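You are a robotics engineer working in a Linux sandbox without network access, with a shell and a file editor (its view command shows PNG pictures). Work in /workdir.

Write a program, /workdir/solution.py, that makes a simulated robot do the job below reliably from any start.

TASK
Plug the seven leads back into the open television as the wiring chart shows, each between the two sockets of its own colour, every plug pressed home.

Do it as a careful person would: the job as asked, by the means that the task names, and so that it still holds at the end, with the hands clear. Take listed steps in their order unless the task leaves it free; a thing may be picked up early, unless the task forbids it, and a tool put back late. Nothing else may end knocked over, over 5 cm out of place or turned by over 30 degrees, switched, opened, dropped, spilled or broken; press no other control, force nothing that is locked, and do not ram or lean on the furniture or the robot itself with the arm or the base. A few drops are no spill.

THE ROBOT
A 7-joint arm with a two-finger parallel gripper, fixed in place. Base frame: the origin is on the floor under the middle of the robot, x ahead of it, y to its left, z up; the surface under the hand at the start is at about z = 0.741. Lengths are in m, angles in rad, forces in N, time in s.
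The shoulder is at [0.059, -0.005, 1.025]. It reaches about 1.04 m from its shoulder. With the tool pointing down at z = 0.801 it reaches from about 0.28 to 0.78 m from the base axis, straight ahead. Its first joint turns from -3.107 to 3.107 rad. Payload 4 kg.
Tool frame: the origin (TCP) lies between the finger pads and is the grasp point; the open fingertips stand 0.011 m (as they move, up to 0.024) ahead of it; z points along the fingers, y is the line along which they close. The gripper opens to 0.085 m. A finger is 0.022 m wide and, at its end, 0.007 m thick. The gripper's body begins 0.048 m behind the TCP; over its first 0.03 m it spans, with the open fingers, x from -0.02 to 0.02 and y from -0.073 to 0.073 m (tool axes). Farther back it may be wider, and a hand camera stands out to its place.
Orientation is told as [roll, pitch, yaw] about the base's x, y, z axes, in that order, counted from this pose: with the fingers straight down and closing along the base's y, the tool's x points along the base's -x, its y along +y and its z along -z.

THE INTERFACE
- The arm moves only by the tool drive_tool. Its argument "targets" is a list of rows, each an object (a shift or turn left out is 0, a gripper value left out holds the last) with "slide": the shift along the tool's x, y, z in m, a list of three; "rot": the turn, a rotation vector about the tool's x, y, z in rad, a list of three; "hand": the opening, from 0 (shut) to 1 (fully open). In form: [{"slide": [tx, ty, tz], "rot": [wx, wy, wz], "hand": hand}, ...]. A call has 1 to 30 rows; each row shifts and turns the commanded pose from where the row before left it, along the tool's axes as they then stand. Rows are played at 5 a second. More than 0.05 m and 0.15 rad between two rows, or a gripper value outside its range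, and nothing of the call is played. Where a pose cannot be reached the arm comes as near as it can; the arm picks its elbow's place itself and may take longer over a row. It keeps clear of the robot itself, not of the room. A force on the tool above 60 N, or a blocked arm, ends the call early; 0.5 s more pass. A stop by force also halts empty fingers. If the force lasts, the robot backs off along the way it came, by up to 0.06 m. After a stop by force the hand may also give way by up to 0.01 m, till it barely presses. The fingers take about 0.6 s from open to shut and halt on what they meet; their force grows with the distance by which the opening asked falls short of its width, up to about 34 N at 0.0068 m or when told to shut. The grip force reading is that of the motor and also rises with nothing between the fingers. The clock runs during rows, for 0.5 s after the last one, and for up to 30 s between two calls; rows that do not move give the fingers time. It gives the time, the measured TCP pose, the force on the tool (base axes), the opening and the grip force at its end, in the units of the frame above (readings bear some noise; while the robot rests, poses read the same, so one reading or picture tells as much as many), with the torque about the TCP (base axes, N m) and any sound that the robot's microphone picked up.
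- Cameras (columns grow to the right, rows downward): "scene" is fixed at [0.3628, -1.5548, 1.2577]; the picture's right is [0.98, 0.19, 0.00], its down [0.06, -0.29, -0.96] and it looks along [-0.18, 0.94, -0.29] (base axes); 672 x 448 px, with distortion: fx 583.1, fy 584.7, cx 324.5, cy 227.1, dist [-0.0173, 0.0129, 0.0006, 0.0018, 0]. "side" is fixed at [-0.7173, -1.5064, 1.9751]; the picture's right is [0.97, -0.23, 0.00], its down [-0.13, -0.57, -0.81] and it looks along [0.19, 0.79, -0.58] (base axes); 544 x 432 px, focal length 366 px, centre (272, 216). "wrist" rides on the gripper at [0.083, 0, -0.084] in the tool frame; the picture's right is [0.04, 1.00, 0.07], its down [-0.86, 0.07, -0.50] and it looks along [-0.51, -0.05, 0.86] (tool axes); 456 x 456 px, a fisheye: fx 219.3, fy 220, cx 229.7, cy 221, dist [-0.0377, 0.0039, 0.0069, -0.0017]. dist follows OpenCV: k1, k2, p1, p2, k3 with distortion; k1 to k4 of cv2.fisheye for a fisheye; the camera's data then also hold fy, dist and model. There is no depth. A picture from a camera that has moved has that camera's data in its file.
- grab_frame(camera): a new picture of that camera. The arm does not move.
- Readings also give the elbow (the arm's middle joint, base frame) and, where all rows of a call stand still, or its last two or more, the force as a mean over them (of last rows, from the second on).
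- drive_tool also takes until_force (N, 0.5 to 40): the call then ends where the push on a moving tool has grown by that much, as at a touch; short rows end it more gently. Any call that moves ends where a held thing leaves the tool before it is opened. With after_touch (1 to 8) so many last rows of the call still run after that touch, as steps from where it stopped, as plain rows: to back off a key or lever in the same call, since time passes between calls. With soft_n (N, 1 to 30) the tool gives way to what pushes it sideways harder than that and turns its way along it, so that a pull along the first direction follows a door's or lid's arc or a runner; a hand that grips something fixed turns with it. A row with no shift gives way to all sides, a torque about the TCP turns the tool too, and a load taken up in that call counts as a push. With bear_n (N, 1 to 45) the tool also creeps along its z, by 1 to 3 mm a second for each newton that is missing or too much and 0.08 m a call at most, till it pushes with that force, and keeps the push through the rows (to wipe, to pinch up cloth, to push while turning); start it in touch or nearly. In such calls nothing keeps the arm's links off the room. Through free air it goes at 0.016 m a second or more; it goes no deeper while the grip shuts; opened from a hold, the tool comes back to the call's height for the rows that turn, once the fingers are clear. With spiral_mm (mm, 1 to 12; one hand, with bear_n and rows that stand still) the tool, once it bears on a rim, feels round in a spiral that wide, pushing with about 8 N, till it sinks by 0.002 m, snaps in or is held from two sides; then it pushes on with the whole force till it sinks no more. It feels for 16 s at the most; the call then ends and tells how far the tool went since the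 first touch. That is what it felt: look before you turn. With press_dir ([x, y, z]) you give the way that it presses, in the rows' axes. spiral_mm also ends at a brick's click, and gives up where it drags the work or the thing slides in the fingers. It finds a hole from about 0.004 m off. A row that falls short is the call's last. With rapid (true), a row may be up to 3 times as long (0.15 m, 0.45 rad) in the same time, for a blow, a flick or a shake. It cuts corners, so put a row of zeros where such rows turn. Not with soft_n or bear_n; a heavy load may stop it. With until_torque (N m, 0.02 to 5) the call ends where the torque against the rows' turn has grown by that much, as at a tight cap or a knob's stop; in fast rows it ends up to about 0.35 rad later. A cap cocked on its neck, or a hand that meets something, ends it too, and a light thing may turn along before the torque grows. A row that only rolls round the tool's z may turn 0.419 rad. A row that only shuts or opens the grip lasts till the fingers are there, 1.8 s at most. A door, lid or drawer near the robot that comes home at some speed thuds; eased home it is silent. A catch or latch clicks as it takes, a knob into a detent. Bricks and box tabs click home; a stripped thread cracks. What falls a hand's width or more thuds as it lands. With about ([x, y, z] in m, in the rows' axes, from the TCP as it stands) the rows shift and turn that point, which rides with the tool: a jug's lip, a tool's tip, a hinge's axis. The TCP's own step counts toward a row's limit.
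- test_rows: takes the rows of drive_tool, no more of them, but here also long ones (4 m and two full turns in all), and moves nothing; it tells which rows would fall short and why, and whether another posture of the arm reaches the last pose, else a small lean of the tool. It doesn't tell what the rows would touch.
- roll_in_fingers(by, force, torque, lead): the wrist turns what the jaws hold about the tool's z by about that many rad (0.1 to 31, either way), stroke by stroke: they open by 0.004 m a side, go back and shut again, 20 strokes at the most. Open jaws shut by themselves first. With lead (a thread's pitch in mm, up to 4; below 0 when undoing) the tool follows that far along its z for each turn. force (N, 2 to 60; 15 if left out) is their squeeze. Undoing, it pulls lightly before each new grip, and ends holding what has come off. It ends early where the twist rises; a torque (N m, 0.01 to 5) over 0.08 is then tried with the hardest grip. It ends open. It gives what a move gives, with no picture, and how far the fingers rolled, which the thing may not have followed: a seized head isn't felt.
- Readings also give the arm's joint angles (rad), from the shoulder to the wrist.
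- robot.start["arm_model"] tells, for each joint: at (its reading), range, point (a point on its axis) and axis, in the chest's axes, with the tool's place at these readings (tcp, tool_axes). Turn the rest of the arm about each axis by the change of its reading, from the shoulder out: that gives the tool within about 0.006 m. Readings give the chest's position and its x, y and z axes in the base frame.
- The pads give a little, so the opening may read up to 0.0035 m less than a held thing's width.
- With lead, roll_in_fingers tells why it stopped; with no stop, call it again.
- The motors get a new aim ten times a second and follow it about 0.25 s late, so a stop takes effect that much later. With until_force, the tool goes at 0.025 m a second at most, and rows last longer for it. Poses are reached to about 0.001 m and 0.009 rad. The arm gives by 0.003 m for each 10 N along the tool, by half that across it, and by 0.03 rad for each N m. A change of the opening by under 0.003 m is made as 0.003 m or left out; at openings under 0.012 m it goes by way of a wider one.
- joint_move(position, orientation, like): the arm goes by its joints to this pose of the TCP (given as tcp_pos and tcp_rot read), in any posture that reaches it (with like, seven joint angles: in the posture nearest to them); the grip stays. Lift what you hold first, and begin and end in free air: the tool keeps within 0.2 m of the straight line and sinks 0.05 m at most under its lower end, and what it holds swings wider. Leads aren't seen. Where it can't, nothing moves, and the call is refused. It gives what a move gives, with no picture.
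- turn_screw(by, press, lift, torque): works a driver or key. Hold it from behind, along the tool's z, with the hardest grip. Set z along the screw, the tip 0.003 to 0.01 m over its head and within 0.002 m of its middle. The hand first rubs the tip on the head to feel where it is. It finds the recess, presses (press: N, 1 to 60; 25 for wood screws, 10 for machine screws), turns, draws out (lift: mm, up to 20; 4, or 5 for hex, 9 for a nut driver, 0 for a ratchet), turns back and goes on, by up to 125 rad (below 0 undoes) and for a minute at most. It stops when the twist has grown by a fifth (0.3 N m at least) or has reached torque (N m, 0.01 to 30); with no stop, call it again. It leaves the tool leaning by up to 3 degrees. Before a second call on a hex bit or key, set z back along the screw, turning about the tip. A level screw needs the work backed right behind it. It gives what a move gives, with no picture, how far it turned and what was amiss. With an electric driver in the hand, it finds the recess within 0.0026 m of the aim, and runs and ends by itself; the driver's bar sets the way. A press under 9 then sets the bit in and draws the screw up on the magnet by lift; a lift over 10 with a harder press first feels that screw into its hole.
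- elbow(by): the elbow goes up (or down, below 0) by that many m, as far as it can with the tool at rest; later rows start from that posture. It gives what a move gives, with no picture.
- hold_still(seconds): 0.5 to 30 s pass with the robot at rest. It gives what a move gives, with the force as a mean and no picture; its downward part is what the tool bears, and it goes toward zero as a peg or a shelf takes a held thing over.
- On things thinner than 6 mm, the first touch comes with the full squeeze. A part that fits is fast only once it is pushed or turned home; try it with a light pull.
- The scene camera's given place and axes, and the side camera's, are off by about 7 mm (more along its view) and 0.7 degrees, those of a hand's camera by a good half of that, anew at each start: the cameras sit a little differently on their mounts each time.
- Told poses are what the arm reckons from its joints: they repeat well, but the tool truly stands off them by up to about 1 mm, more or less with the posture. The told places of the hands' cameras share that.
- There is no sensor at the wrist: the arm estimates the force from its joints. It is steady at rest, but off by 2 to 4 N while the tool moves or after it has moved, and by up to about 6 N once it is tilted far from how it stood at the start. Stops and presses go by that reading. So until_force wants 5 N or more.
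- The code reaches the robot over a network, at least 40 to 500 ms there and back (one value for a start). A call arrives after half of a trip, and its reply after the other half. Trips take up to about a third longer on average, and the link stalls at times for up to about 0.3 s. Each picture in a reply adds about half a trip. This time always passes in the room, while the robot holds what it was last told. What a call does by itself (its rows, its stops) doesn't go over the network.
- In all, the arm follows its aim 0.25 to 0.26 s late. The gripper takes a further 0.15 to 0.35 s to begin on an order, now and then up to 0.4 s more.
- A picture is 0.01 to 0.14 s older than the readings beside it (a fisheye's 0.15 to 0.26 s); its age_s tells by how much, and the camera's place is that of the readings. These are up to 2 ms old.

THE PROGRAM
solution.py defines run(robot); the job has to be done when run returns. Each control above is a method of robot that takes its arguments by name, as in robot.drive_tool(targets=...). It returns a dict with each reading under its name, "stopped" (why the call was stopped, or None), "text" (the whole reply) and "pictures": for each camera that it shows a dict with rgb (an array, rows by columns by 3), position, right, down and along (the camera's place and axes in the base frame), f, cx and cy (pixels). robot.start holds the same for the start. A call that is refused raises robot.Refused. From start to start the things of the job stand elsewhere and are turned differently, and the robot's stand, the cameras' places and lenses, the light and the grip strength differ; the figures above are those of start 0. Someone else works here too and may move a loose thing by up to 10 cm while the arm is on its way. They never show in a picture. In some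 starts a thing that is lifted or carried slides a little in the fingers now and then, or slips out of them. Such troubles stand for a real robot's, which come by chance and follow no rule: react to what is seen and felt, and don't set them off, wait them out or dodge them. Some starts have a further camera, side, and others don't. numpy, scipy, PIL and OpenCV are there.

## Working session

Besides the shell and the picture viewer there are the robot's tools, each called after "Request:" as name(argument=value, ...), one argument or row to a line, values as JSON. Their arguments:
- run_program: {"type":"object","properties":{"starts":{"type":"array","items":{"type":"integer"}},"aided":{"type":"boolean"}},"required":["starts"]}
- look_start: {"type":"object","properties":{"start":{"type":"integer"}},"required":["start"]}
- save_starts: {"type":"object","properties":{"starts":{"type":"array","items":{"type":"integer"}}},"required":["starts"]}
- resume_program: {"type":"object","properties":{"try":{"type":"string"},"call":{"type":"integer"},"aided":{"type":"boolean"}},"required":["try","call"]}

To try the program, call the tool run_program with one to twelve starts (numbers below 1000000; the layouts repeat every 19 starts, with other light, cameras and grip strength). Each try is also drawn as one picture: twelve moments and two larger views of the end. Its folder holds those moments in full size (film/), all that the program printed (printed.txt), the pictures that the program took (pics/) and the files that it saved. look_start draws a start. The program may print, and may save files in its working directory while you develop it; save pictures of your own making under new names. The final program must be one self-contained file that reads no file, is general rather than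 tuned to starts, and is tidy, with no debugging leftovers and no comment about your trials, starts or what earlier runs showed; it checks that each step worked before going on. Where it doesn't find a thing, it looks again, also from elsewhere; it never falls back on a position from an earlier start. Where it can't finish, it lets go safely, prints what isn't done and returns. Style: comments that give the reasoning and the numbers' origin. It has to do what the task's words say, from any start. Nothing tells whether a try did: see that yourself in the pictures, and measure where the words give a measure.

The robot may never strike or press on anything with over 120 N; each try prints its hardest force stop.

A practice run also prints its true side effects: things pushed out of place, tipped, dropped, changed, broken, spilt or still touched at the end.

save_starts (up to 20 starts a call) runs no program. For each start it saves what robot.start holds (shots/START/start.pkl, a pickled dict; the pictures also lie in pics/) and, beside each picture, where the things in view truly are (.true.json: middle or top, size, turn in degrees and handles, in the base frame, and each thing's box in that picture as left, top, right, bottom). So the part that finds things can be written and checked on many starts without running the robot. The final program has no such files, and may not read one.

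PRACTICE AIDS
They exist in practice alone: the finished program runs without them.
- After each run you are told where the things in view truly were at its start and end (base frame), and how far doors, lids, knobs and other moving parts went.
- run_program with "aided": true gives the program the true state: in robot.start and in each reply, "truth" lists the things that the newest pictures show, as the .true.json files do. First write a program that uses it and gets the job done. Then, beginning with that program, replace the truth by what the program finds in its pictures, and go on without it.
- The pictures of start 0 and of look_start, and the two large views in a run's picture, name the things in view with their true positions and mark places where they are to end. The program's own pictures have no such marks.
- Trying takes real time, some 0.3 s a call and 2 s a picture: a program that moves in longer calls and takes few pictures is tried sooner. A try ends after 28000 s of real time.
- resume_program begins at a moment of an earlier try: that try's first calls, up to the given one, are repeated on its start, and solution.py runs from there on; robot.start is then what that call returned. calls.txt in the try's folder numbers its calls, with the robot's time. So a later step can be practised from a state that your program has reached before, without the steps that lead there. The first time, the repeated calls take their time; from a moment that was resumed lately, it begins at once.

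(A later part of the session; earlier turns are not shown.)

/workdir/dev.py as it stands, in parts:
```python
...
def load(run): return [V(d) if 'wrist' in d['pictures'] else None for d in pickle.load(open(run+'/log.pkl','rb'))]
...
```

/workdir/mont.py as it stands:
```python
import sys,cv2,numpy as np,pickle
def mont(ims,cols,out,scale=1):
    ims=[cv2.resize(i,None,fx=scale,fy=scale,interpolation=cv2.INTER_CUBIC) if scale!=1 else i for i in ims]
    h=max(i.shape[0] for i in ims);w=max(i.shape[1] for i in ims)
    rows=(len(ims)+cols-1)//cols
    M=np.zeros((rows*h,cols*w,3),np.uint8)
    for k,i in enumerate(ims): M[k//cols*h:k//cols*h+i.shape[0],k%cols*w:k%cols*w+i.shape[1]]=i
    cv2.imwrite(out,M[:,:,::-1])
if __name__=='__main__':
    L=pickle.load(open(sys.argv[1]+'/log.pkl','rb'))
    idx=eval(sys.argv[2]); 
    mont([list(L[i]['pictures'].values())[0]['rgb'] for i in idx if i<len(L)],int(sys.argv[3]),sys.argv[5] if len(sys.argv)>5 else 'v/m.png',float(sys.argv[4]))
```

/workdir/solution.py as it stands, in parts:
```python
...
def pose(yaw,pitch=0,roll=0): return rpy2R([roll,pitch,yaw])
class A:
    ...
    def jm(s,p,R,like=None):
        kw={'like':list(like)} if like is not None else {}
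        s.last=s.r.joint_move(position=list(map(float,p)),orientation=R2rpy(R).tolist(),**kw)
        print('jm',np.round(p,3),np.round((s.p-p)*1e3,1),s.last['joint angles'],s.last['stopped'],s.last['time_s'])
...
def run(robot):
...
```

View /workdir/v/m.png

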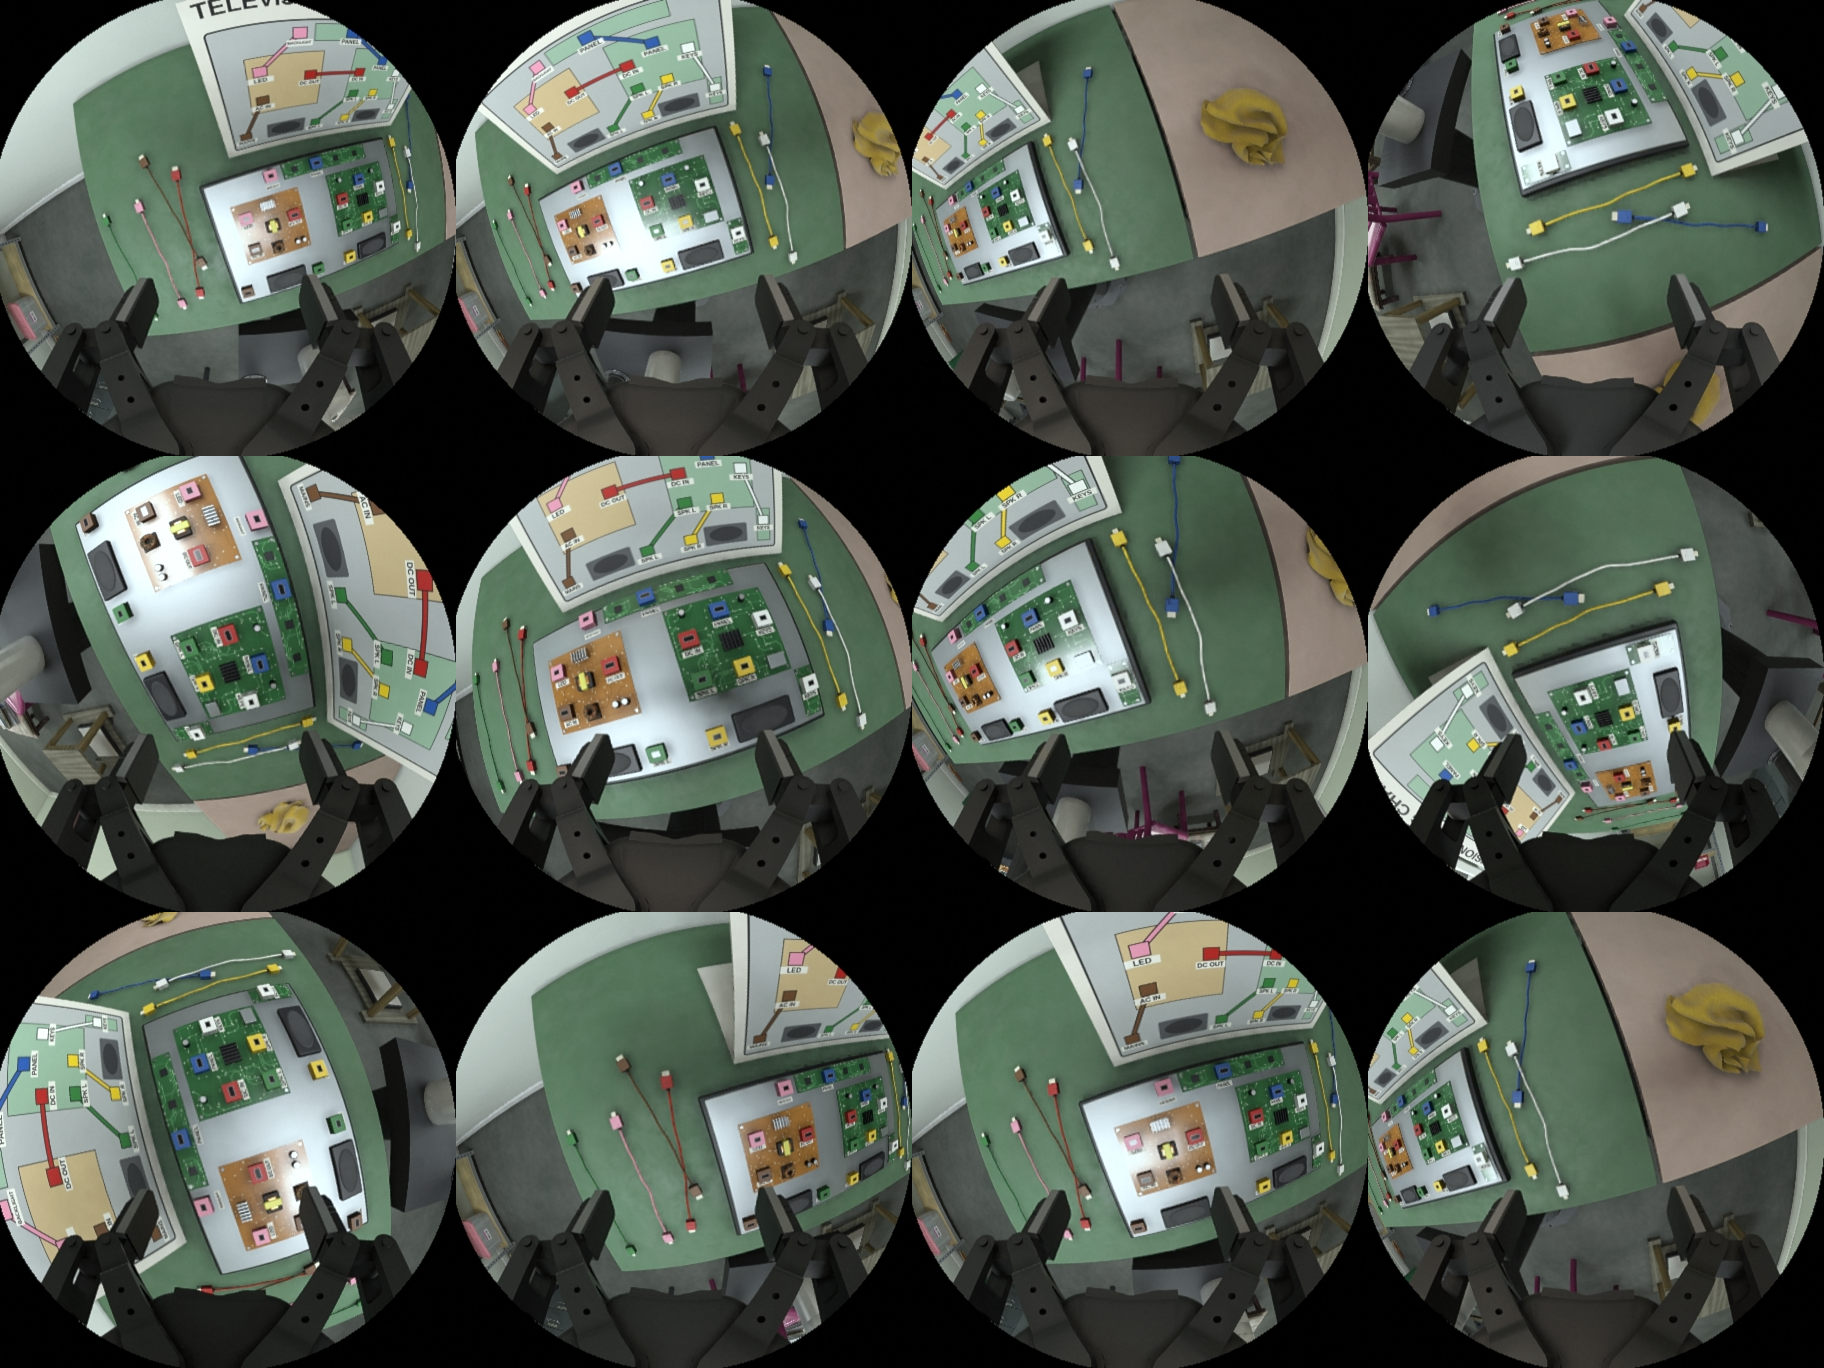

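```bash
mkdir -p /workdir/src && cd /workdir && cat > src/p1_model.py <<'EOF'
import itertools

import cv2
import numpy as np
from scipy.optimize import least_squares, linear_sum_assignment
from scipy.spatial.transform import Rotation

MM = 1e-3
UP = np.array([0.0, 0.0, 1.0])


# ---------------------------------------------------------------------------
# Poses
# ---------------------------------------------------------------------------

def unit(v):
    return v / (np.linalg.norm(v, axis=-1, keepdims=True) + 1e-12)


def turn(rotvec):
    return Rotation.from_rotvec(rotvec).as_matrix()


def rotvec(R):
    return Rotation.from_matrix(R).as_rotvec()


def heading(angle):
    return np.array([np.cos(angle), np.sin(angle), 0.0])


def azimuth(v):
    return np.arctan2(v[1], v[0])


def wrap(angle):
    return (angle + np.pi) % (2 * np.pi) - np.pi


class Pose:
    """A rigid frame: origin p, and its axes as the columns of R."""

    def __init__(self, p, R):
        self.p, self.R = np.array(p, float), np.array(R, float)

    def out(self, points):
        return np.asarray(points) @ self.R.T + self.p

    def into(self, points):
        return (np.asarray(points) - self.p) @ self.R

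    def __mul__(self, other):
        return Pose(self.out(other.p), self.R @ other.R)

    def inverse(self):
        return Pose(-self.p @ self.R, self.R.T)

    def shifted(self, by):
        return Pose(self.p + by, self.R)

    def nudged(self, x):
        """Shifted by x[:3] and turned by x[3:], both in its own axes."""
        return self * Pose(x[:3], turn(x[3:6]))

    def gap(self, other):
        """Distance and angle to another pose."""
        return np.linalg.norm(self.p - other.p), np.linalg.norm(rotvec(self.R.T @ other.R))

    def toward(self, other, share):
        return Pose(self.p + share * (other.p - self.p),
                    self.R @ turn(share * rotvec(self.R.T @ other.R)))


# The interface counts roll, pitch and yaw from this tool orientation.
TOOL_AT_ZERO = np.diag([-1.0, 1.0, -1.0])


def tool_axes(rpy):
    return Rotation.from_euler('xyz', rpy).as_matrix() @ TOOL_AT_ZERO


def tool_rpy(R):
    return Rotation.from_matrix(R @ TOOL_AT_ZERO).as_euler('xyz')


# ---------------------------------------------------------------------------
# Shapes of the things, triangulated from wrist pictures. Where they stand is
# found anew in every run.
# ---------------------------------------------------------------------------

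# Television frame: origin in the middle, level with the socket tops, x toward the chart,
# y to the left. Every socket's slot runs along y.
BENCH_Z = -40.5 * MM
SOCKETS = MM * np.array([
    (-75, -193, 0), (30, -155, 0), (-98, -45, 0), (-25, -105, 0), (-98, 35, 0), (-25, -48, 0),
    (30, 62, 0), (30, -48, 0), (112, -10, 0), (58, -100, 0), (112, 85, 0), (50, 152, 0),
    (-98, 192, 0), (-12, 152, 0)])
SOCKET_HALF = MM * np.array([10.5, 12.0])

# Rough colours: they only name the sockets, whose true shades then tell the leads apart.
COLOURS = {
    'white': (200, 200, 200), 'yellow': (200, 170, 40), 'green': (35, 110, 50),
    'red': (165, 35, 35), 'blue': (30, 65, 150), 'pink': (205, 130, 165), 'brown': (95, 60, 35)}

# The television's other parts as boxes: x from, x to, y from, y to, top (mm), rough colour.
DARK, STEEL, BOARD, ORANGE = (45, 45, 50), (170, 175, 185), (45, 105, 60), (175, 110, 55)
TV_PARTS = [
    (-135, 135, -218, 218, -15, DARK), (-127, 127, -211, 211, -15, STEEL),      # case, back plate
    (-47, 82, -175, -26, -11, BOARD), (-43, 77, 40, 175, -11, ORANGE),          # main, power board
    (97, 127, -139, 60, -11, BOARD), (-120, -50, -209, -179, -11, BOARD),       # panel, key board
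    (-117, -78, -154, -72, -2, DARK), (-117, -78, 64, 146, -2, DARK),           # speakers
    (-39, -20, -165, -140, -2, STEEL), (1, 25, -115, -88, -3, DARK),            # tuner, heat sink
    (-34, -11, 97, 119, 2, DARK), (9, 34, 93, 121, 3, DARK),                    # coil, transformer
    (54, 68, 93, 120, 2, STEEL), (-28, -18, 48, 73, 1, STEEL),                  # sink, capacitors
    (63, 73, -143, -133, 1, STEEL), (63, 73, -55, -45, 1, STEEL)]               # capacitors

# The chart leans back at 60 degrees and shows the television at 0.905 of its size, the
# drawing's middle 0.139 m up the slope. Chart frame: x up the slope from the lower edge.
CHART_SLOPE = np.radians(60)
CHART_HEIGHT, CHART_HALF_WIDTH = 0.31, 0.22
CHART_SCALE, CHART_MIDDLE = 0.905, 0.139

# Plug frame: origin in the middle of the body, x toward the metal tip, y across its width,
# z across its thickness. The tip is 8 or 12 mm wide; a black boot leads into the cord.
BODY_HALF = MM * np.array([10.0, 9.0, 6.0])
TIP_LENGTH, BOOT_LENGTH = 8 * MM, 4 * MM
CORD_LENGTH, CORD_RADIUS = 0.22, 2 * MM


def fingertip(opening):
    """How far the fingertips stand ahead of the TCP: they swing on 57 mm links."""
    return -0.032 + np.sqrt(0.0571 ** 2 - (opening / 2 - 0.0049) ** 2)


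def hand_boxes(opening):
    """The hand as boxes (low corner, high corner) in the tool frame, the two pads first."""
    g, tip = opening / 2, fingertip(opening)
    finger = [((-0.011, g, tip - 0.038), (0.011, g + 0.0075, tip)),                  # pad
              ((-0.0135, g + 0.002, tip - 0.05), (0.0135, g + 0.018, tip - 0.02)),   # its carrier
              ((-0.0195, g, tip - 0.068), (0.0195, g + 0.033, tip - 0.039)),         # finger joints
              ((-0.0195, 0.006, -0.09), (0.0195, max(0.063, g + 0.033), tip - 0.066))]  # links
    boxes = []
    for low, high in finger:
        boxes += [(low, high), ((low[0], -high[1], low[2]), (high[0], -low[1], high[2]))]
    return np.array(boxes + [
        ((-0.03, -0.04, -0.08), (0.03, 0.04, -0.063)),           # palm
        ((-0.04, -0.043, -0.16), (0.04, 0.043, -0.08)),          # body
        ((-0.056, -0.02, -0.113), (-0.03, 0.02, -0.08)),         # box on the back
        ((0.03, -0.02, -0.116), (0.1, 0.02, -0.08)),             # camera and bracket
        ((0.03, -0.045, -0.16), (0.084, 0.045, -0.131))])        # module on the wrist


def box_surface(low, high, step):
    """Points at most a step apart all over a box."""
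    ticks = [np.linspace(a, b, int(np.ceil((b - a) / step)) + 1) for a, b in zip(low, high)]
    points = np.stack(np.meshgrid(*ticks, indexing='ij'), -1).reshape(-1, 3)
    return points[(np.isclose(points, low) | np.isclose(points, high)).any(1)]


def plane_grid(half_x, half_y, step):
    """Points of the plane z = 0, rows along x and columns along y, centred on the origin."""
    nx, ny = int(round(half_x / step)), int(round(half_y / step))
    x, y = np.mgrid[-nx:nx + 1, -ny:ny + 1] * step
    return np.stack([x, y, 0 * x], -1)


def tv_boxes():
    """All of the television as boxes (low corner, high corner) in its own frame."""
    boxes = [((x0 * MM, y0 * MM, BENCH_Z), (x1 * MM, y1 * MM, top * MM))
             for x0, x1, y0, y1, top, _ in TV_PARTS]
    boxes += [((*(s[:2] - SOCKET_HALF), BENCH_Z), (*(s[:2] + SOCKET_HALF), 0)) for s in SOCKETS]
    return np.array(boxes)


TV_BOXES = tv_boxes()


def ground_height(points):
    """Height of the bench or the television under points, all in the television's frame."""
    height = np.full(np.shape(points)[:-1], BENCH_Z)
    for low, high in TV_BOXES:
        over = ((points[..., :2] >= low[:2]) & (points[..., :2] <= high[:2])).all(-1)
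        height = np.where(over, np.maximum(height, high[2]), height)
    return height


EOF
cat > src/p2_scene.py <<'EOF'
# ---------------------------------------------------------------------------
# Pictures, the television and the chart
# ---------------------------------------------------------------------------

class View:
    """One picture of the wrist's fisheye camera, with the hand's pose when it was taken."""

    def __init__(self, picture, tool, opening, mount):
        self.rgb = np.asarray(picture['rgb'], np.float32)
        self.focal = np.array([picture['f'], picture.get('fy', picture['f'])])
        self.centre = np.array([picture['cx'], picture['cy']])
        self.dist = picture['dist']
        u, _, vt = np.linalg.svd(np.array([picture[k] for k in ('right', 'down', 'along')]).T)
        self.told = Pose(picture['position'], u @ vt)
        self.tool, self.opening = tool, opening
        self.camera = self.told.nudged(mount)
        self.free = self._free_pixels()

    def project(self, points):
        q = self.camera.into(points)
        r = np.hypot(q[..., 0], q[..., 1]) + 1e-12
        t = np.minimum(np.arctan2(r, q[..., 2]), 1.5)
        k, t2 = self.dist, t * t
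        bent = t * (1 + t2 * (k[0] + t2 * (k[1] + t2 * (k[2] + t2 * k[3]))))
        return q[..., :2] * (bent / r)[..., None] * self.focal + self.centre

    def _free_pixels(self):
        """1 where the picture shows the room: inside the lens's circle and beside the hand."""
        free = np.zeros(self.rgb.shape[:2], np.uint8)
        cv2.circle(free, tuple(int(c) for c in self.centre), free.shape[0] // 2 - 5, 1, -1)
        for low, high in hand_boxes(self.opening)[:9]:
            outline = self.project(self.tool.out(box_surface(low, high, 0.02)))
            cv2.fillConvexPoly(free, cv2.convexHull(np.round(outline).astype(np.int32)), 0)
        return free.astype(np.float32)

    def sample(self, points):
        """Colours at a grid of points, and whether they are in sight."""
        pixels = self.project(points)
        return look_up(self.rgb, pixels), look_up(self.free, pixels) > 0.99


def look_up(image, pixels):
    return cv2.remap(image, pixels.astype(np.float32), None, cv2.INTER_LINEAR)


def tint(rgb):
    """Two colour ratios, which shade leaves alone, and the brightness, all as logarithms.

    The 12 grey levels added keep the grain of dark pixels from looking like colour.
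    """
    r, g, b = np.moveaxis(np.log(np.asarray(rgb, np.float32) + 12), -1, 0)
    return np.stack([(r - g) * 0.707, (r + g - 2 * b) * 0.408, (r + g + b) / 3], -1)


def tv_drawing(step):
    """The television from above as tints, the brightness played down because steel glares."""
    grid = plane_grid(0.135, 0.218, step) / MM
    rgb = np.zeros(grid.shape, np.float32)
    rgb[:] = DARK
    for x0, x1, y0, y1, _, colour in TV_PARTS:
        rgb[((grid[..., :2] >= (x0, y0)) & (grid[..., :2] <= (x1, y1))).all(-1)] = colour
    return tint(cv2.GaussianBlur(rgb, (0, 0), 1)) * np.float32([1, 1, 0.3])


def plane_picture(views, points):
    """The views merged on a plane as tints like the drawing's; the nearest view counts most."""
    total, weights = 0, 0
    for view in views:
        rgb, seen = view.sample(points)
        weight = (seen / np.linalg.norm(points - view.camera.p, axis=-1) ** 6)[..., None]
        total, weights = total + rgb * weight, weights + weight
    rgb = ((total + 1e-3 * 100) / (weights + 1e-3)).astype(np.float32)
    return tint(cv2.GaussianBlur(rgb, (0, 0), 1)) * np.float32([1, 1, 0.3])


def best_match(picture, pattern):
    """Best correlation of a pattern, and its offset in pixels from the picture's middle."""
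    scores = cv2.matchTemplate(picture, pattern, cv2.TM_CCOEFF_NORMED)
    peak = np.unravel_index(scores.argmax(), scores.shape)
    return scores.max(), np.array(peak) - (np.array(scores.shape) - 1) / 2


def find_tv(views, height):
    """The television's pose to about a centimetre, anywhere in reach, or None."""
    step, middle = 5 * MM, np.array([0.5, 0.0, height])
    picture = plane_picture(views, middle - 0.012 * UP + plane_grid(0.7, 0.7, step))
    drawing, size, found = tv_drawing(step), len(picture), []
    for degrees in range(-180, 180, 2):
        spin = cv2.getRotationMatrix2D((size // 2, size // 2), -degrees, 1)
        turned = cv2.warpAffine(picture, spin, (size, size), borderMode=cv2.BORDER_REFLECT)
        score, offset = best_match(turned[20:-20, 20:-20], drawing)
        R = turn(np.radians(degrees) * UP)
        found.append((score, Pose(middle + R[:, :2] @ offset * step, R)))
    score, tv = max(found, key=lambda f: f[0])
    DBG('tv score', score)
    return tv if score > 0.5 else None


def find_chart(views, tv):
    """The chart's pose, from its drawing of the television, or None. It is only an obstacle."""
    step, found = 5 * MM, []
    drawing = tv_drawing(step / CHART_SCALE)
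    strip = plane_grid(len(drawing) // 2 * step, 0.4, step) + (CHART_MIDDLE, 0, 0)

    def try_plane(back, yaw):
        chart = tv * Pose((back, 0, BENCH_Z), turn(yaw * UP) @ turn((0, -CHART_SLOPE, 0)))
        score, offset = best_match(plane_picture(views, chart.out(strip)), drawing)
        found.append((score, back, yaw, chart.shifted(chart.R[:, 1] * offset[1] * step)))

    for back, yaw in itertools.product(np.arange(0.14, 0.36, 0.015), np.arange(-0.4, 0.41, 0.1)):
        try_plane(back, yaw)
    _, back, yaw, _ = max(found, key=lambda f: f[0])
    for i, j in itertools.product(range(-2, 3), repeat=2):
        try_plane(back + 0.004 * i, yaw + 0.025 * j)
    score, back, yaw, chart = max(found, key=lambda f: f[0])
    DBG('chart score', score, back, yaw, tv.into(chart.p))
    return chart if score > 0.35 else None


def slot_pattern(step):
    """A socket's top: a dark slot, 6 mm by 9 to 13 mm, in a lighter block."""
    grid = np.abs(plane_grid(8 * MM, 10 * MM, step)) / MM
    slot = np.clip(3.5 - grid[..., 0], 0, 1) * np.clip((7 - grid[..., 1]) / 3, 0, 1)
    return cv2.GaussianBlur((1 - slot).astype(np.float32), (0, 0), 0.8 * MM / step)


def sight_slots(view, tv, reach):
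    """(socket number, pixel) for the slots seen within reach of where they are expected."""
    step = 0.5 * MM
    pattern = slot_pattern(step)
    patch = plane_grid(8 * MM + reach, 10 * MM + reach, step)
    maps = {}
    for k, socket in enumerate(SOCKETS):
        rgb, seen = view.sample(tv.out(socket + patch))
        ray = view.camera.p - tv.out(socket)
        if seen.all() and np.linalg.norm(ray) < 0.45 and unit(ray)[2] > 0.55:
            maps[k] = cv2.matchTemplate(rgb.max(-1), pattern, cv2.TM_CCOEFF_NORMED)
    if not maps:
        return []
    # All slots of one picture are off by nearly the same, which rules out look-alikes.
    shared = sum(cv2.GaussianBlur(np.maximum(m, 0) ** 2, (0, 0), 2) for m in maps.values())
    rows, cols = np.indices(shared.shape)
    row, col = np.unravel_index(shared.argmax(), shared.shape)
    near = np.hypot(rows - row, cols - col) * step < 4 * MM
    sightings = []
    for k, m in maps.items():
        i, j = np.unravel_index((m * near).argmax(), m.shape)
        if m[i, j] < 0.55 or min(i, j) == 0 or max(i, j) == len(m) - 1:
            continue
        peak = np.array([i + vertex(*m[i - 1:i + 2, j]), j + vertex(*m[i, j - 1:j + 2])])
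        offset = np.append((peak - (len(m) - 1) / 2) * step, 0)
        sightings.append((k, view.project(tv.out(SOCKETS[k] + offset))))
    return sightings


def vertex(before, at, after):
    """Where the parabola through three samples peaks, counted from the middle one."""
    return np.clip(0.5 * (after - before) / np.maximum(2 * at - before - after, 1e-6), -1, 1)


def calibrate(views, tv):
    """Fits the television's pose and the camera's offset on its mount to the slots seen.

    The told camera is several millimetres off, a slot forgives half of one. Views with the
    wrist turned different ways tell the two unknowns apart. Returns (tv, mount), or None.
    """
    def place(x):
        for view in views:
            view.camera = view.told.nudged(x[:6])
        return Pose(tv.p + x[6:9], tv.R @ turn(x[9] * UP))

    def misfit(x):
        slots = place(x).out(SOCKETS)
        errors = [view.project(slots[[k for k, _ in seen]]) - [pixel for _, pixel in seen]
                  for view, seen in zip(views, sightings) if seen]
        return np.append(np.concatenate(errors), 10 * x[:6])

    x = np.zeros(10)
    for reach, tolerance in ((18 * MM, 1.5), (8 * MM, 0.5), (3 * MM, 0.25)):
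        fitted = place(x)
        sightings = [sight_slots(view, fitted, reach) for view in views]
        if sum(len(seen) >= 3 for seen in sightings) < 4:
            return None
        fit = least_squares(misfit, x, loss='cauchy', f_scale=tolerance, x_scale=MM)
        x = fit.x
        DBG('cal', [len(s) for s in sightings], np.median(np.abs(fit.fun)), x * 1e3)
    return (place(x), x[:6]) if np.median(np.abs(fit.fun)) < 0.4 else None


def socket_colours(views, tv):
    """Names the sockets by their colour: {name: (its two socket numbers, their tint)}."""
    top = MM * np.array([[(x, y, 0) for x in (-7, 7.5) for y in range(-8, 9, 2)]])
    tints = []
    for socket in SOCKETS:
        samples = [view.sample(tv.out(socket + top)) for view in views]
        seen = np.array([np.median(tint(rgb[0]), 0) for rgb, free in samples if free.all()])
        # Glare only ever adds light, so the darker half of the views shows the paint itself.
        tints.append(np.median(seen[seen[:, 2] <= np.median(seen[:, 2])], 0))
    tints = np.array(tints)
    wanted = np.repeat(tint(list(COLOURS.values())), 2, axis=0)
    _, order = linear_sum_assignment((((wanted[:, None] - tints) * (1, 1, 0.4)) ** 2).sum(-1))
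    return {name: (list(pair), tints[pair].mean(0))
            for name, pair in zip(COLOURS, order.reshape(-1, 2))}


EOF
cat > build.py <<'EOF'
"""build.py dev|final [wrapper]: joins src/p*.py into core.py (with DBG) and solution.py"""
import sys,glob,re,ast
src=''.join(open(f).read() for f in sorted(glob.glob('/workdir/src/p*.py')))
DBG='''
def DBG(*a):
    with np.printoptions(precision=4,suppress=True,linewidth=200):
        print(*[round(float(x),4) if isinstance(x,(float,np.floating)) else x for x in a])
'''
open('/workdir/core.py','w').write(src+DBG)
if len(sys.argv)>1 and sys.argv[1]=='dev':
    open('/workdir/solution.py','w').write(src+DBG+''.join(open('/workdir/src/'+w).read() for w in ['wrap.py']+sys.argv[2:]))
if len(sys.argv)>1 and sys.argv[1]=='final':
    kill=set()
    for n in ast.walk(ast.parse(src)):
        if isinstance(n,ast.Expr) and isinstance(n.value,ast.Call) and getattr(n.value.func,'id','').startswith('DBG'):
            kill|=set(range(n.lineno-1,n.end_lineno))
    out=''.join(l for i,l in enumerate(src.splitlines(True)) if i not in kill)
    ast.parse(out); open('/workdir/solution.py','w').write(out.rstrip()+'\n')
EOF
cat > t5.py <<'EOF'
from core import *
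import pickle,sys,time
from mont import mont
ims=[];out={}
for s in range(8):
    L=pickle.load(open(f'runs/007_start{s}/log.pkl','rb'))
    vs=[View(d['pictures']['wrist'],Pose(d['state']['tcp_pos'],tool_axes(d['state']['tcp_rot'])),d['state']['grip_width'],np.zeros(6)) for d in L]
    t=time.time(); tv=find_tv(vs[:3],0.78); t1=time.time()
    tv,m=calibrate(vs[:9],tv); t2=time.time(); ch=find_chart(vs[:3],tv)
    DBG(s,tv.p,azimuth(tv.R[:,0]),t1-t,t2-t1,time.time()-t2,'bench',min(t['centre'][2] for t in L[1]['truth'] if 'plug' in t['name'])-0.006-tv.p[2])
    col=socket_colours(vs[:9],tv); print({k:(list(map(int,v[0])),np.round(v[1].astype(float),2).tolist()) for k,v in col.items()})
    out[s]=(tv.p,tv.R,m,ch.p,ch.R,col)
    v=vs[1]; im=(v.rgb*(0.5+0.5*v._free_pixels()[...,None])+40*(1-v._free_pixels()[...,None])).astype(np.uint8).copy()
    for p in v.project(ch.out(box_surface((0,-CHART_HALF_WIDTH,0),(CHART_HEIGHT,CHART_HALF_WIDTH,0),0.04))): cv2.circle(im,tuple(map(int,p)),2,(255,0,255),-1)
    ims.append(im)
mont(ims,4,'v/m.png'); pickle.dump(out,open('v/scenes.pkl','wb'))
EOF
python3 build.py && python3 t5.py
```

```text
tv score 0.7606
cal [2, 11, 4, 12, 9, 10, 12, 12, 11] 0.0835 [ 1.198   2.8667 -1.9141 -0.8502 -0.5121  1.7601 -4.5735 -1.2136  2.2771 20.1414]
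cal [2, 11, 4, 12, 10, 10, 12, 12, 12] 0.0648 [ 1.2345  2.4137 -1.6651 -1.6586 -0.7095  2.0841 -4.6264 -1.1656  1.9728 20.9934]
cal [2, 11, 4, 12, 12, 10, 12, 12, 12] 0.066 [ 1.2529  2.3654 -1.6566 -1.7957 -0.7968  2.0969 -4.6226 -1.1611  1.9455 20.9303]
chart score 0.5035 0.215 -0.15 [ 0.2128 -0.0148 -0.0405]
0 [ 0.4271 -0.1279  0.7819] -0.1187 1.0743 0.3322 0.5756 bench -0.0409
{'white': ([0, 1], [0.02, -0.04, 5.54]), 'yellow': ([2, 3], [0.04, 0.48, 5.33]), 'green': ([4, 5], [-0.38, 0.14, 4.84]), 'red': ([7, 6], [0.74, 0.51, 4.73]), 'blue': ([9, 8], [-0.27, -0.59, 4.86]), 'pink': ([10, 11], [0.24, -0.01, 5.36]), 'brown': ([13, 12], [0.22, 0.25, 4.8])}
tv score 0.8238
cal [1, 11, 8, 9, 8, 10, 13, 13, 11] 0.1293 [ 0.9243  3.0153  1.9399  1.9432  3.1623 -0.57   -3.6669 -1.715   5.7276 10.0743]
cal [1, 11, 9, 12, 8, 11, 14, 14, 11] 0.1053 [ 0.9012  2.8341  2.6995  1.8718  3.0746 -0.0858 -3.7299 -1.351   5.4511 10.3688]
cal [1, 11, 9, 12, 8, 11, 14, 14, 11] 0.0997 [ 0.9064  2.8093  2.7613  1.8453  3.0681 -0.0698 -3.7305 -1.3431  5.3567 10.4165]
chart score 0.3394 0.17 -0.2 [ 0.1412 -0.1421 -0.0405]
1 [ 0.5207 -0.2135  0.7854] -0.2339 1.0975 0.35 0.5667 bench -0.0414
{'white': ([0, 1], [-0.0, 0.0, 5.58]), 'yellow': ([2, 3], [-0.0, 0.56, 5.35]), 'green': ([5, 4], [-0.39, 0.14, 4.95]), 'red': ([6, 7], [0.5, 0.48, 4.89]), 'blue': ([8, 9], [-0.23, -0.4, 5.02]), 'pink': ([11, 10], [0.12, 0.05, 5.47]), 'brown': ([13, 12], [0.13, 0.32, 4.94])}Traceback (most recent call last):
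  File "/workdir/t5.py", line 12, in <module>
    out[s]=(tv.p,tv.R,m,ch.p,ch.R,col)
                        ^^^^
AttributeError: 'NoneType' object has no attribute 'p'
```

```bash
cd /workdir && cat > d.py <<'EOF'
from core import *
import pickle,sys,time,os
from mont import mont
np.set_printoptions(precision=4,suppress=True,linewidth=200)
def loadv(run,m=np.zeros(6)):
    L=pickle.load(open(run+'/log.pkl','rb')); vs=[]
    for d in L:
        if 'wrist' not in d['pictures']: vs.append(None); continue
        v=View(d['pictures']['wrist'],Pose(d['state']['tcp_pos'],tool_axes(d['state']['tcp_rot'])),d['state']['grip_width'],m); v.truth=d.get('truth'); vs.append(v)
    return vs
def u8(a): return np.clip(a,0,255).astype(np.uint8).copy()
EOF
cat > t6.py <<'EOF'
from d import *
vs=loadv('runs/007_start0'); tv,m=calibrate(vs[:9],find_tv(vs[:3],0.78))
ch=Pose([0.65,-0.173,0.741],turn(-0.198*UP)@turn((0,-CHART_SLOPE,0))); print(tv.into(ch.p))
G=ch.out(plane_grid(0.2,0.28,0.001)+(0.15,0,0))[::-1,::-1]
v2=loadv('runs/004_start0',m)
ims=[u8(v.sample(G)[0]) for v in (vs[1],vs[5],v2[4],v2[6])]
for im in ims: im[::50,::4]=0; im[::4,30::50]=0
mont(ims,2,'v/m.png',1.3)
EOF
python3 t6.py
```

```text
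tv score 0.7606
cal [2, 11, 4, 12, 9, 10, 12, 12, 11] 0.0835 [ 1.198   2.8667 -1.9141 -0.8502 -0.5121  1.7601 -4.5735 -1.2136  2.2771 20.1414]
cal [2, 11, 4, 12, 10, 10, 12, 12, 12] 0.0648 [ 1.2345  2.4137 -1.6651 -1.6586 -0.7095  2.0841 -4.6264 -1.1656  1.9728 20.9934]
cal [2, 11, 4, 12, 12, 10, 12, 12, 12] 0.066 [ 1.2529  2.3654 -1.6566 -1.7957 -0.7968  2.0969 -4.6226 -1.1611  1.9455 20.9303]
[ 0.2267 -0.0184 -0.0409]
```

View /workdir/v/m.png

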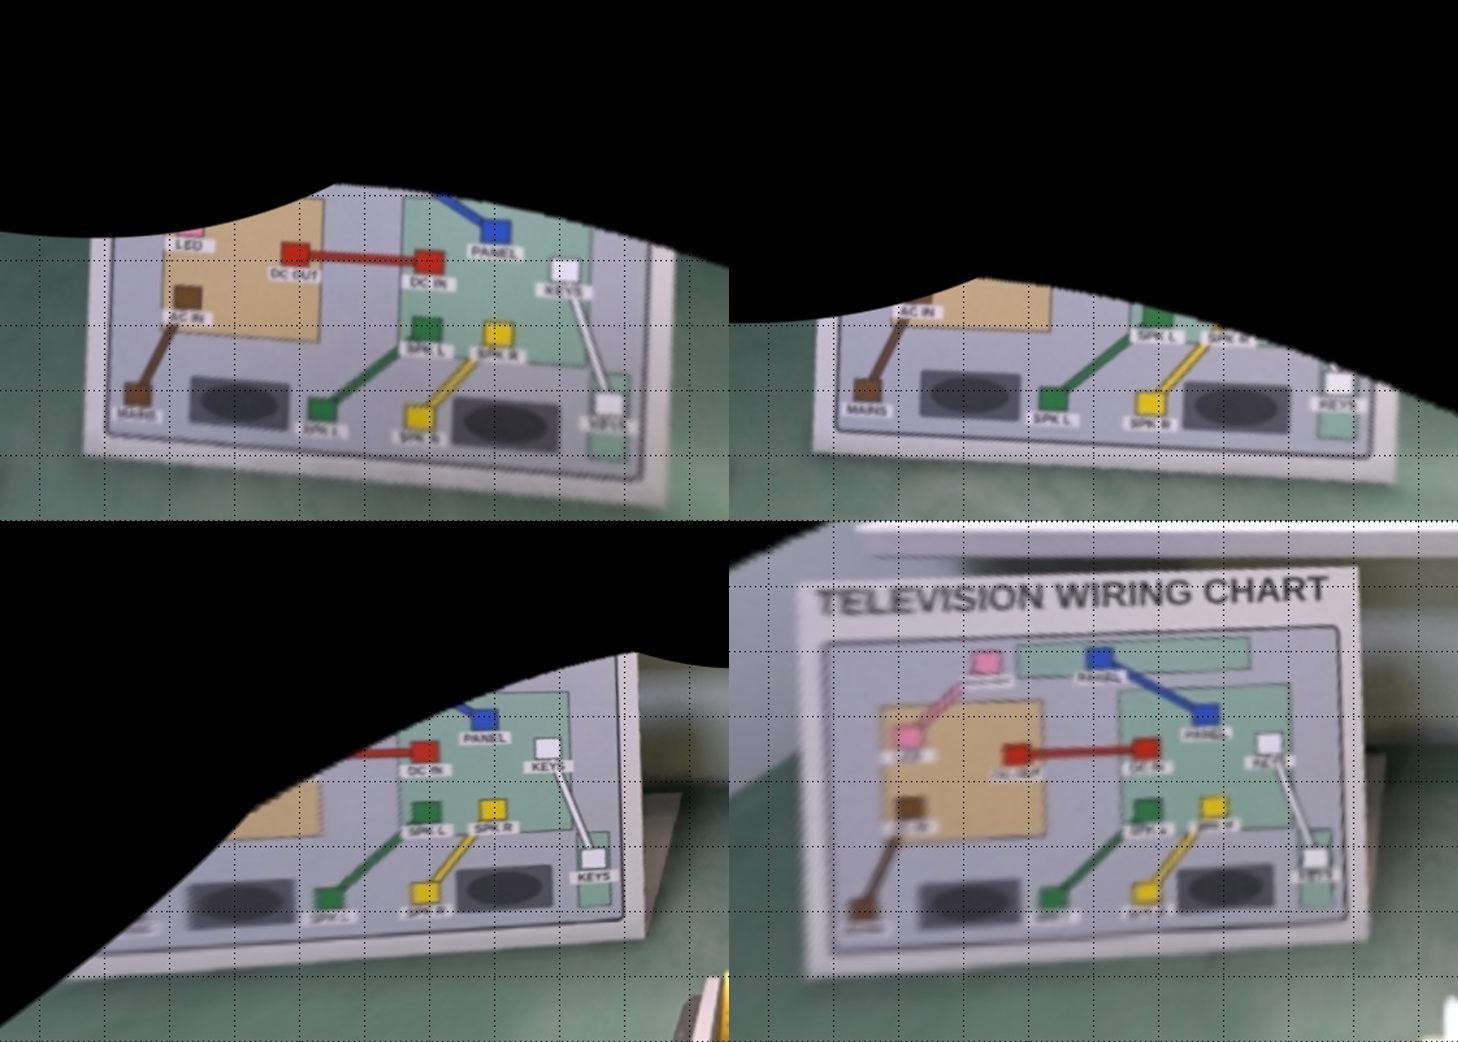

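```bash
cd /workdir && python3 - <<'EOF'
import re
s=open('src/p2_scene.py').read()
a=s.index('def tv_drawing'); b=s.index('def best_match')
s=s[:a]+'''def pattern_of(rgb):
    """A picture made ready for matching: tints, the brightness played down as steel glares."""
    return tint(cv2.GaussianBlur(np.float32(rgb), (0, 0), 1)) * np.float32([1, 1, 0.3])


def tv_drawing(step, parts):
    """Parts of the television as seen from above, rows along x and columns along y."""
    grid = plane_grid(0.135, 0.218, step) / MM
    rgb = np.full(grid.shape, STEEL, np.float32)
    for x0, x1, y0, y1, _, colour in parts:
        rgb[((grid[..., :2] >= (x0, y0)) & (grid[..., :2] <= (x1, y1))).all(-1)] = colour
    return rgb


def plane_picture(views, points):
    """The views merged on a plane, the nearest counting most; grey where none sees it."""
    total, weights = 0.15, 0.001
    for view in views:
        rgb, seen = view.sample(points)
        weight = (seen / np.linalg.norm(points - view.camera.p, axis=-1) ** 6)[..., None]
        total, weights = total + rgb * weight, weights + weight
    return pattern_of(total / weights)


'''+s[b:]
s=s.replace("drawing, size, found = tv_drawing(step), len(picture), []","drawing, size, found = pattern_of(tv_drawing(step, TV_PARTS)), len(picture), []")
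a=s.index('def find_chart'); b=s.index('    strip = plane_grid')
s=s[:a]+'''def find_chart(views, tv, wiring):
    """The pose of the chart that shows this wiring, or None. The hand has to stay off it."""
    step, found = 5 * MM, []
    drawing = 0.5 * tv_drawing(step / CHART_SCALE, TV_PARTS[2:8]) + 70     # printed in pastel
    middle = (np.array(drawing.shape[:2]) - 1) / 2
    for name, (pair, _) in wiring.items():
        ends = np.round(middle + SOCKETS[pair, :2] * CHART_SCALE / step).astype(int)[:, ::-1]
        cv2.line(drawing, ends[0], ends[1], COLOURS[name])
        for end in ends:
            cv2.rectangle(drawing, end - (2, 1), end + (2, 1), COLOURS[name], -1)
    drawing = pattern_of(drawing)
'''+s[b:]
open('src/p2_scene.py','w').write(s)
t=open('t5.py').read()
t=t.replace("ch=find_chart(vs[:3],tv)","st=pickle.load(open(f'shots/{s}/start.pkl','rb')); print(st['tcp_pos'],st['tcp_rot'],st['joint angles']); v0=View(st['pictures']['wrist'],Pose(st['tcp_pos'],tool_axes(st['tcp_rot'])),0.085,m); ch=find_chart(vs[:3]+[v0],tv,socket_colours(vs[:9],tv))").replace("; print({k:","#").replace("v=vs[1]","v=v0")
open('t5.py','w').write(t)
EOF
python3 build.py && python3 t5.py | awk '!/^cal/ || ++n%3==0'
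```

```text
tv score 0.7547
cal [2, 11, 4, 12, 12, 10, 12, 12, 12] 0.066 [ 1.2529  2.3654 -1.6566 -1.7957 -0.7968  2.0969 -4.6226 -1.1611  1.9455 20.9303]
[0.482, -0.2352, 1.0017] [0.0, 0.002, 0.002] [-0.171, 0.475, 0.536, 1.435, -0.244, 1.299, -2.416]
chart score 0.8091 0.215 -0.15 [ 0.2135 -0.0099 -0.0405]
0 [ 0.4271 -0.1279  0.7819] -0.1187 1.0955 0.3393 0.7188 bench -0.0409
tv score 0.8185
cal [1, 11, 9, 12, 8, 11, 14, 14, 11] 0.0997 [ 0.9064  2.8093  2.7613  1.8453  3.0681 -0.0698 -3.7305 -1.3431  5.3567 10.4165]
[0.4962, 0.0305, 1.0424] [0.0, 0.0, 0.0] [-0.618, 0.548, -1.14, 1.461, 0.496, 1.45, 2.616]
chart score 0.5741 0.237 0.2 [ 0.235   0.0098 -0.0405]
1 [ 0.5207 -0.2135  0.7854] -0.2339 1.1062 0.3624 0.7146 bench -0.0414
tv score 0.8037
cal [5, 13, 2, 11, 13, 12, 12, 10, 13] 0.0787 [ -0.7226   7.6755  -1.0634   0.6704   0.4446  -9.2854 -11.3632  -1.0569  -8.172    1.2246]
[0.5377, -0.0798, 1.0173] [0.0, -0.002, 0.0] [0.307, 0.508, 0.78, 1.403, -0.358, 1.374, -2.663]
chart score 0.8015 0.238 0.2 [ 0.239  -0.0049 -0.0405]
2 [ 0.4921 -0.0313  0.7718] 0.2805 1.0953 0.3546 0.7225 bench -0.0408
tv score 0.6844
cal [6, 9, 1, 9, 13, 12, 10, 7, 12] 0.0985 [ 2.0737  2.0949 -0.7232 -6.7413 -2.9223 -2.1373 -7.4516  0.0097 -6.5585 -4.0315]
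[0.5434, -0.0024, 1.0101] [0.0, 0.0, 0.0] [-0.532, 0.607, -0.927, 1.379, 0.483, 1.389, 2.749]
chart score 0.8896 0.166 -0.0 [ 0.166  -0.065  -0.0405]
3 [0.4561 0.0364 0.7734] 0.2752 1.0798 0.3412 0.7303 bench -0.0404
tv score 0.7763
cal [0, 10, 7, 13, 8, 12, 13, 11, 9] 0.1428 [ -0.2525  -0.5093   3.137   -6.8521   7.7237  -4.9983  -3.0712   0.8714   7.3217 -12.325 ]
[0.443, 0.0906, 1.0807] [0.0, 0.0, 0.0] [-0.579, 0.415, -1.206, 1.497, 0.389, 1.494, 2.515]
chart score 0.5695 0.241 -0.1 [ 0.2435  0.0249 -0.0405]
4 [ 0.4601 -0.2064  0.7873] -0.117 1.0699 0.3495 0.6718 bench -0.0433
tv score 0.7764
cal [4, 11, 2, 9, 12, 13, 10, 10, 13] 0.0694 [-0.5454  0.6447 -0.762   2.5337  0.0661 -2.7643 -2.7368  1.2009 -9.4301 20.1085]
[0.2841, 0.3851, 1.0031] [0.002, 0.0, 0.0] [1.016, 0.365, -0.035, 1.55, 0.012, 1.227, 2.089]
chart score 0.7896 0.219 0.15 [ 0.2265 -0.0494 -0.0405]
5 [ 0.4839 -0.0222  0.7706] -0.1195 1.0592 0.3423 0.6974 bench -0.0396
tv score 0.632Traceback (most recent call last):
  File "/workdir/t5.py", line 9, in <module>
    tv,m=calibrate(vs[:9],tv); t2=time.time(); st=pickle.load(open(f'shots/{s}/start.pkl','rb')); print(st['tcp_pos'],st['tcp_rot'],st['joint angles']); v0=View(st['pictures']['wrist'],Pose(st['tcp_pos'],tool_axes(st['tcp_rot'])),0.085,m); ch=find_chart(vs[:3]+[v0],tv,socket_colours(vs[:9],tv))
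    ^^^^
TypeError: cannot unpack non-iterable NoneType object
```

View /workdir/v/m.png

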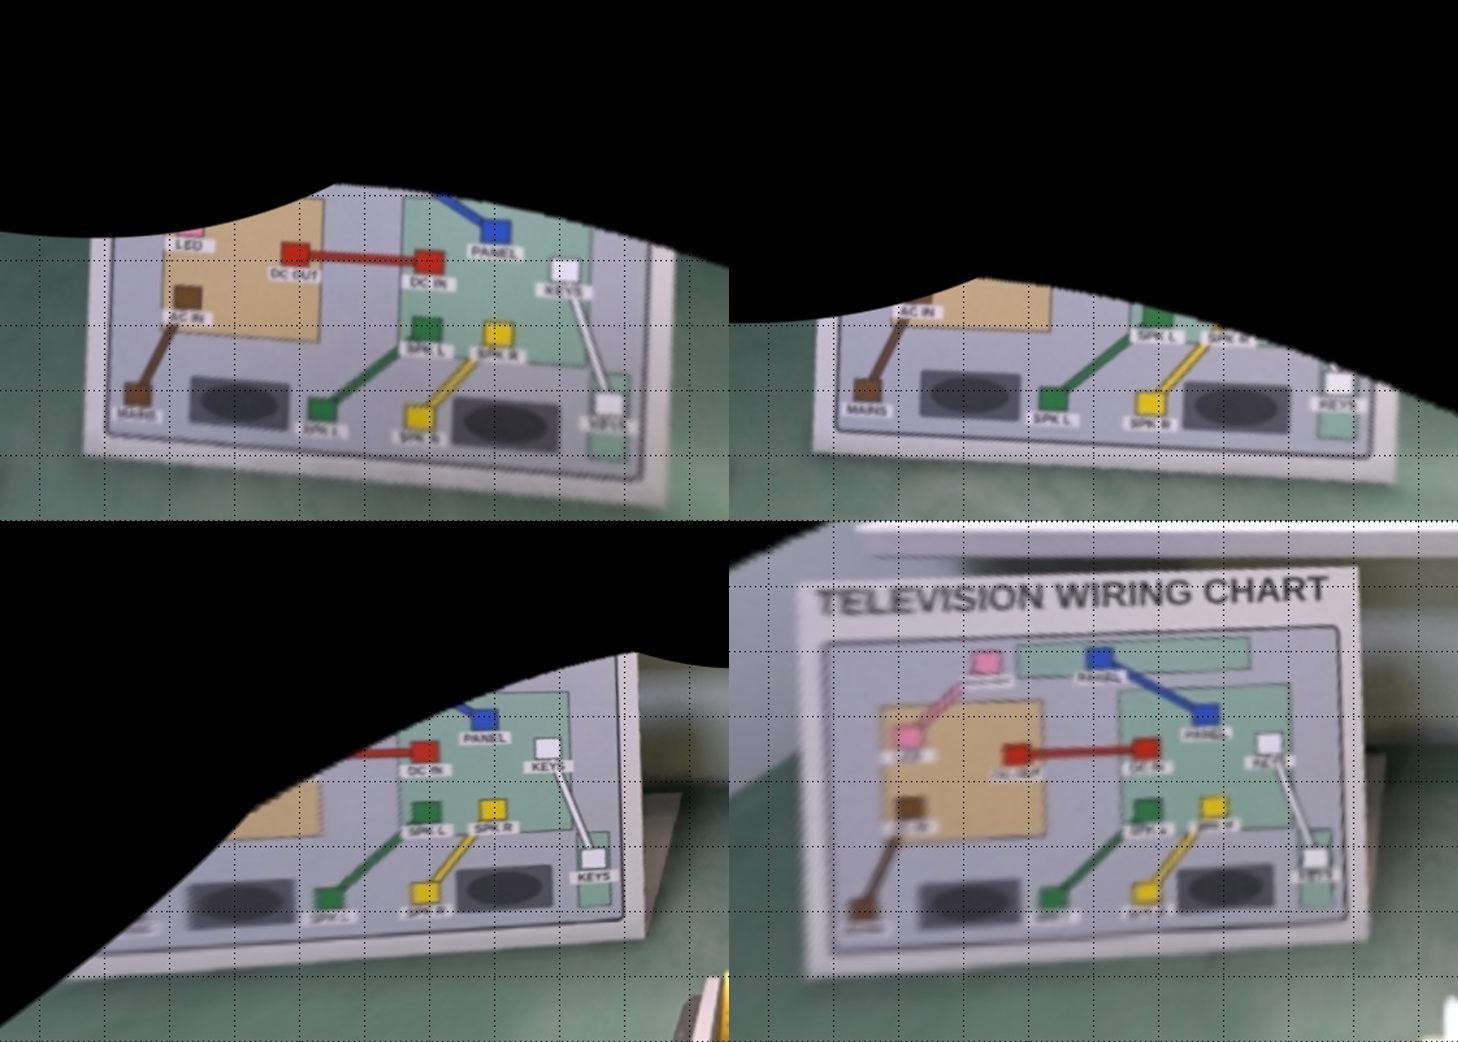

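```bash
cd /workdir && cat > t6.py <<'EOF'
from d import *
vs=loadv('runs/007_start6'); tv=find_tv(vs[:3],0.78); print(tv.p,azimuth(tv.R[:,0]))
G=tv.out(plane_grid(0.16,0.24,0.001))[::-1,::-1]
ims=[u8(v.sample(G)[0]*(0.5+0.5*v.sample(G)[1][...,None])) for v in (vs[1],vs[3],vs[4],vs[5],vs[6],vs[7])]
for im in ims:
    for s in SOCKETS: cv2.circle(im,(int(240-s[1]*1e3),int(160-s[0]*1e3)),2,(255,0,255),-1)
mont(ims,3,'v/m.png',1)
print([len(sight_slots(v,tv,0.018)) for v in vs])
EOF
python3 t6.py
```

```text
tv score 0.632
[0.8315 0.0385 0.78  ] 3.1066860685499065
[0, 0, 0, 0, 1, 1, 0, 0, 1, 0, 0, 0, 0]
```

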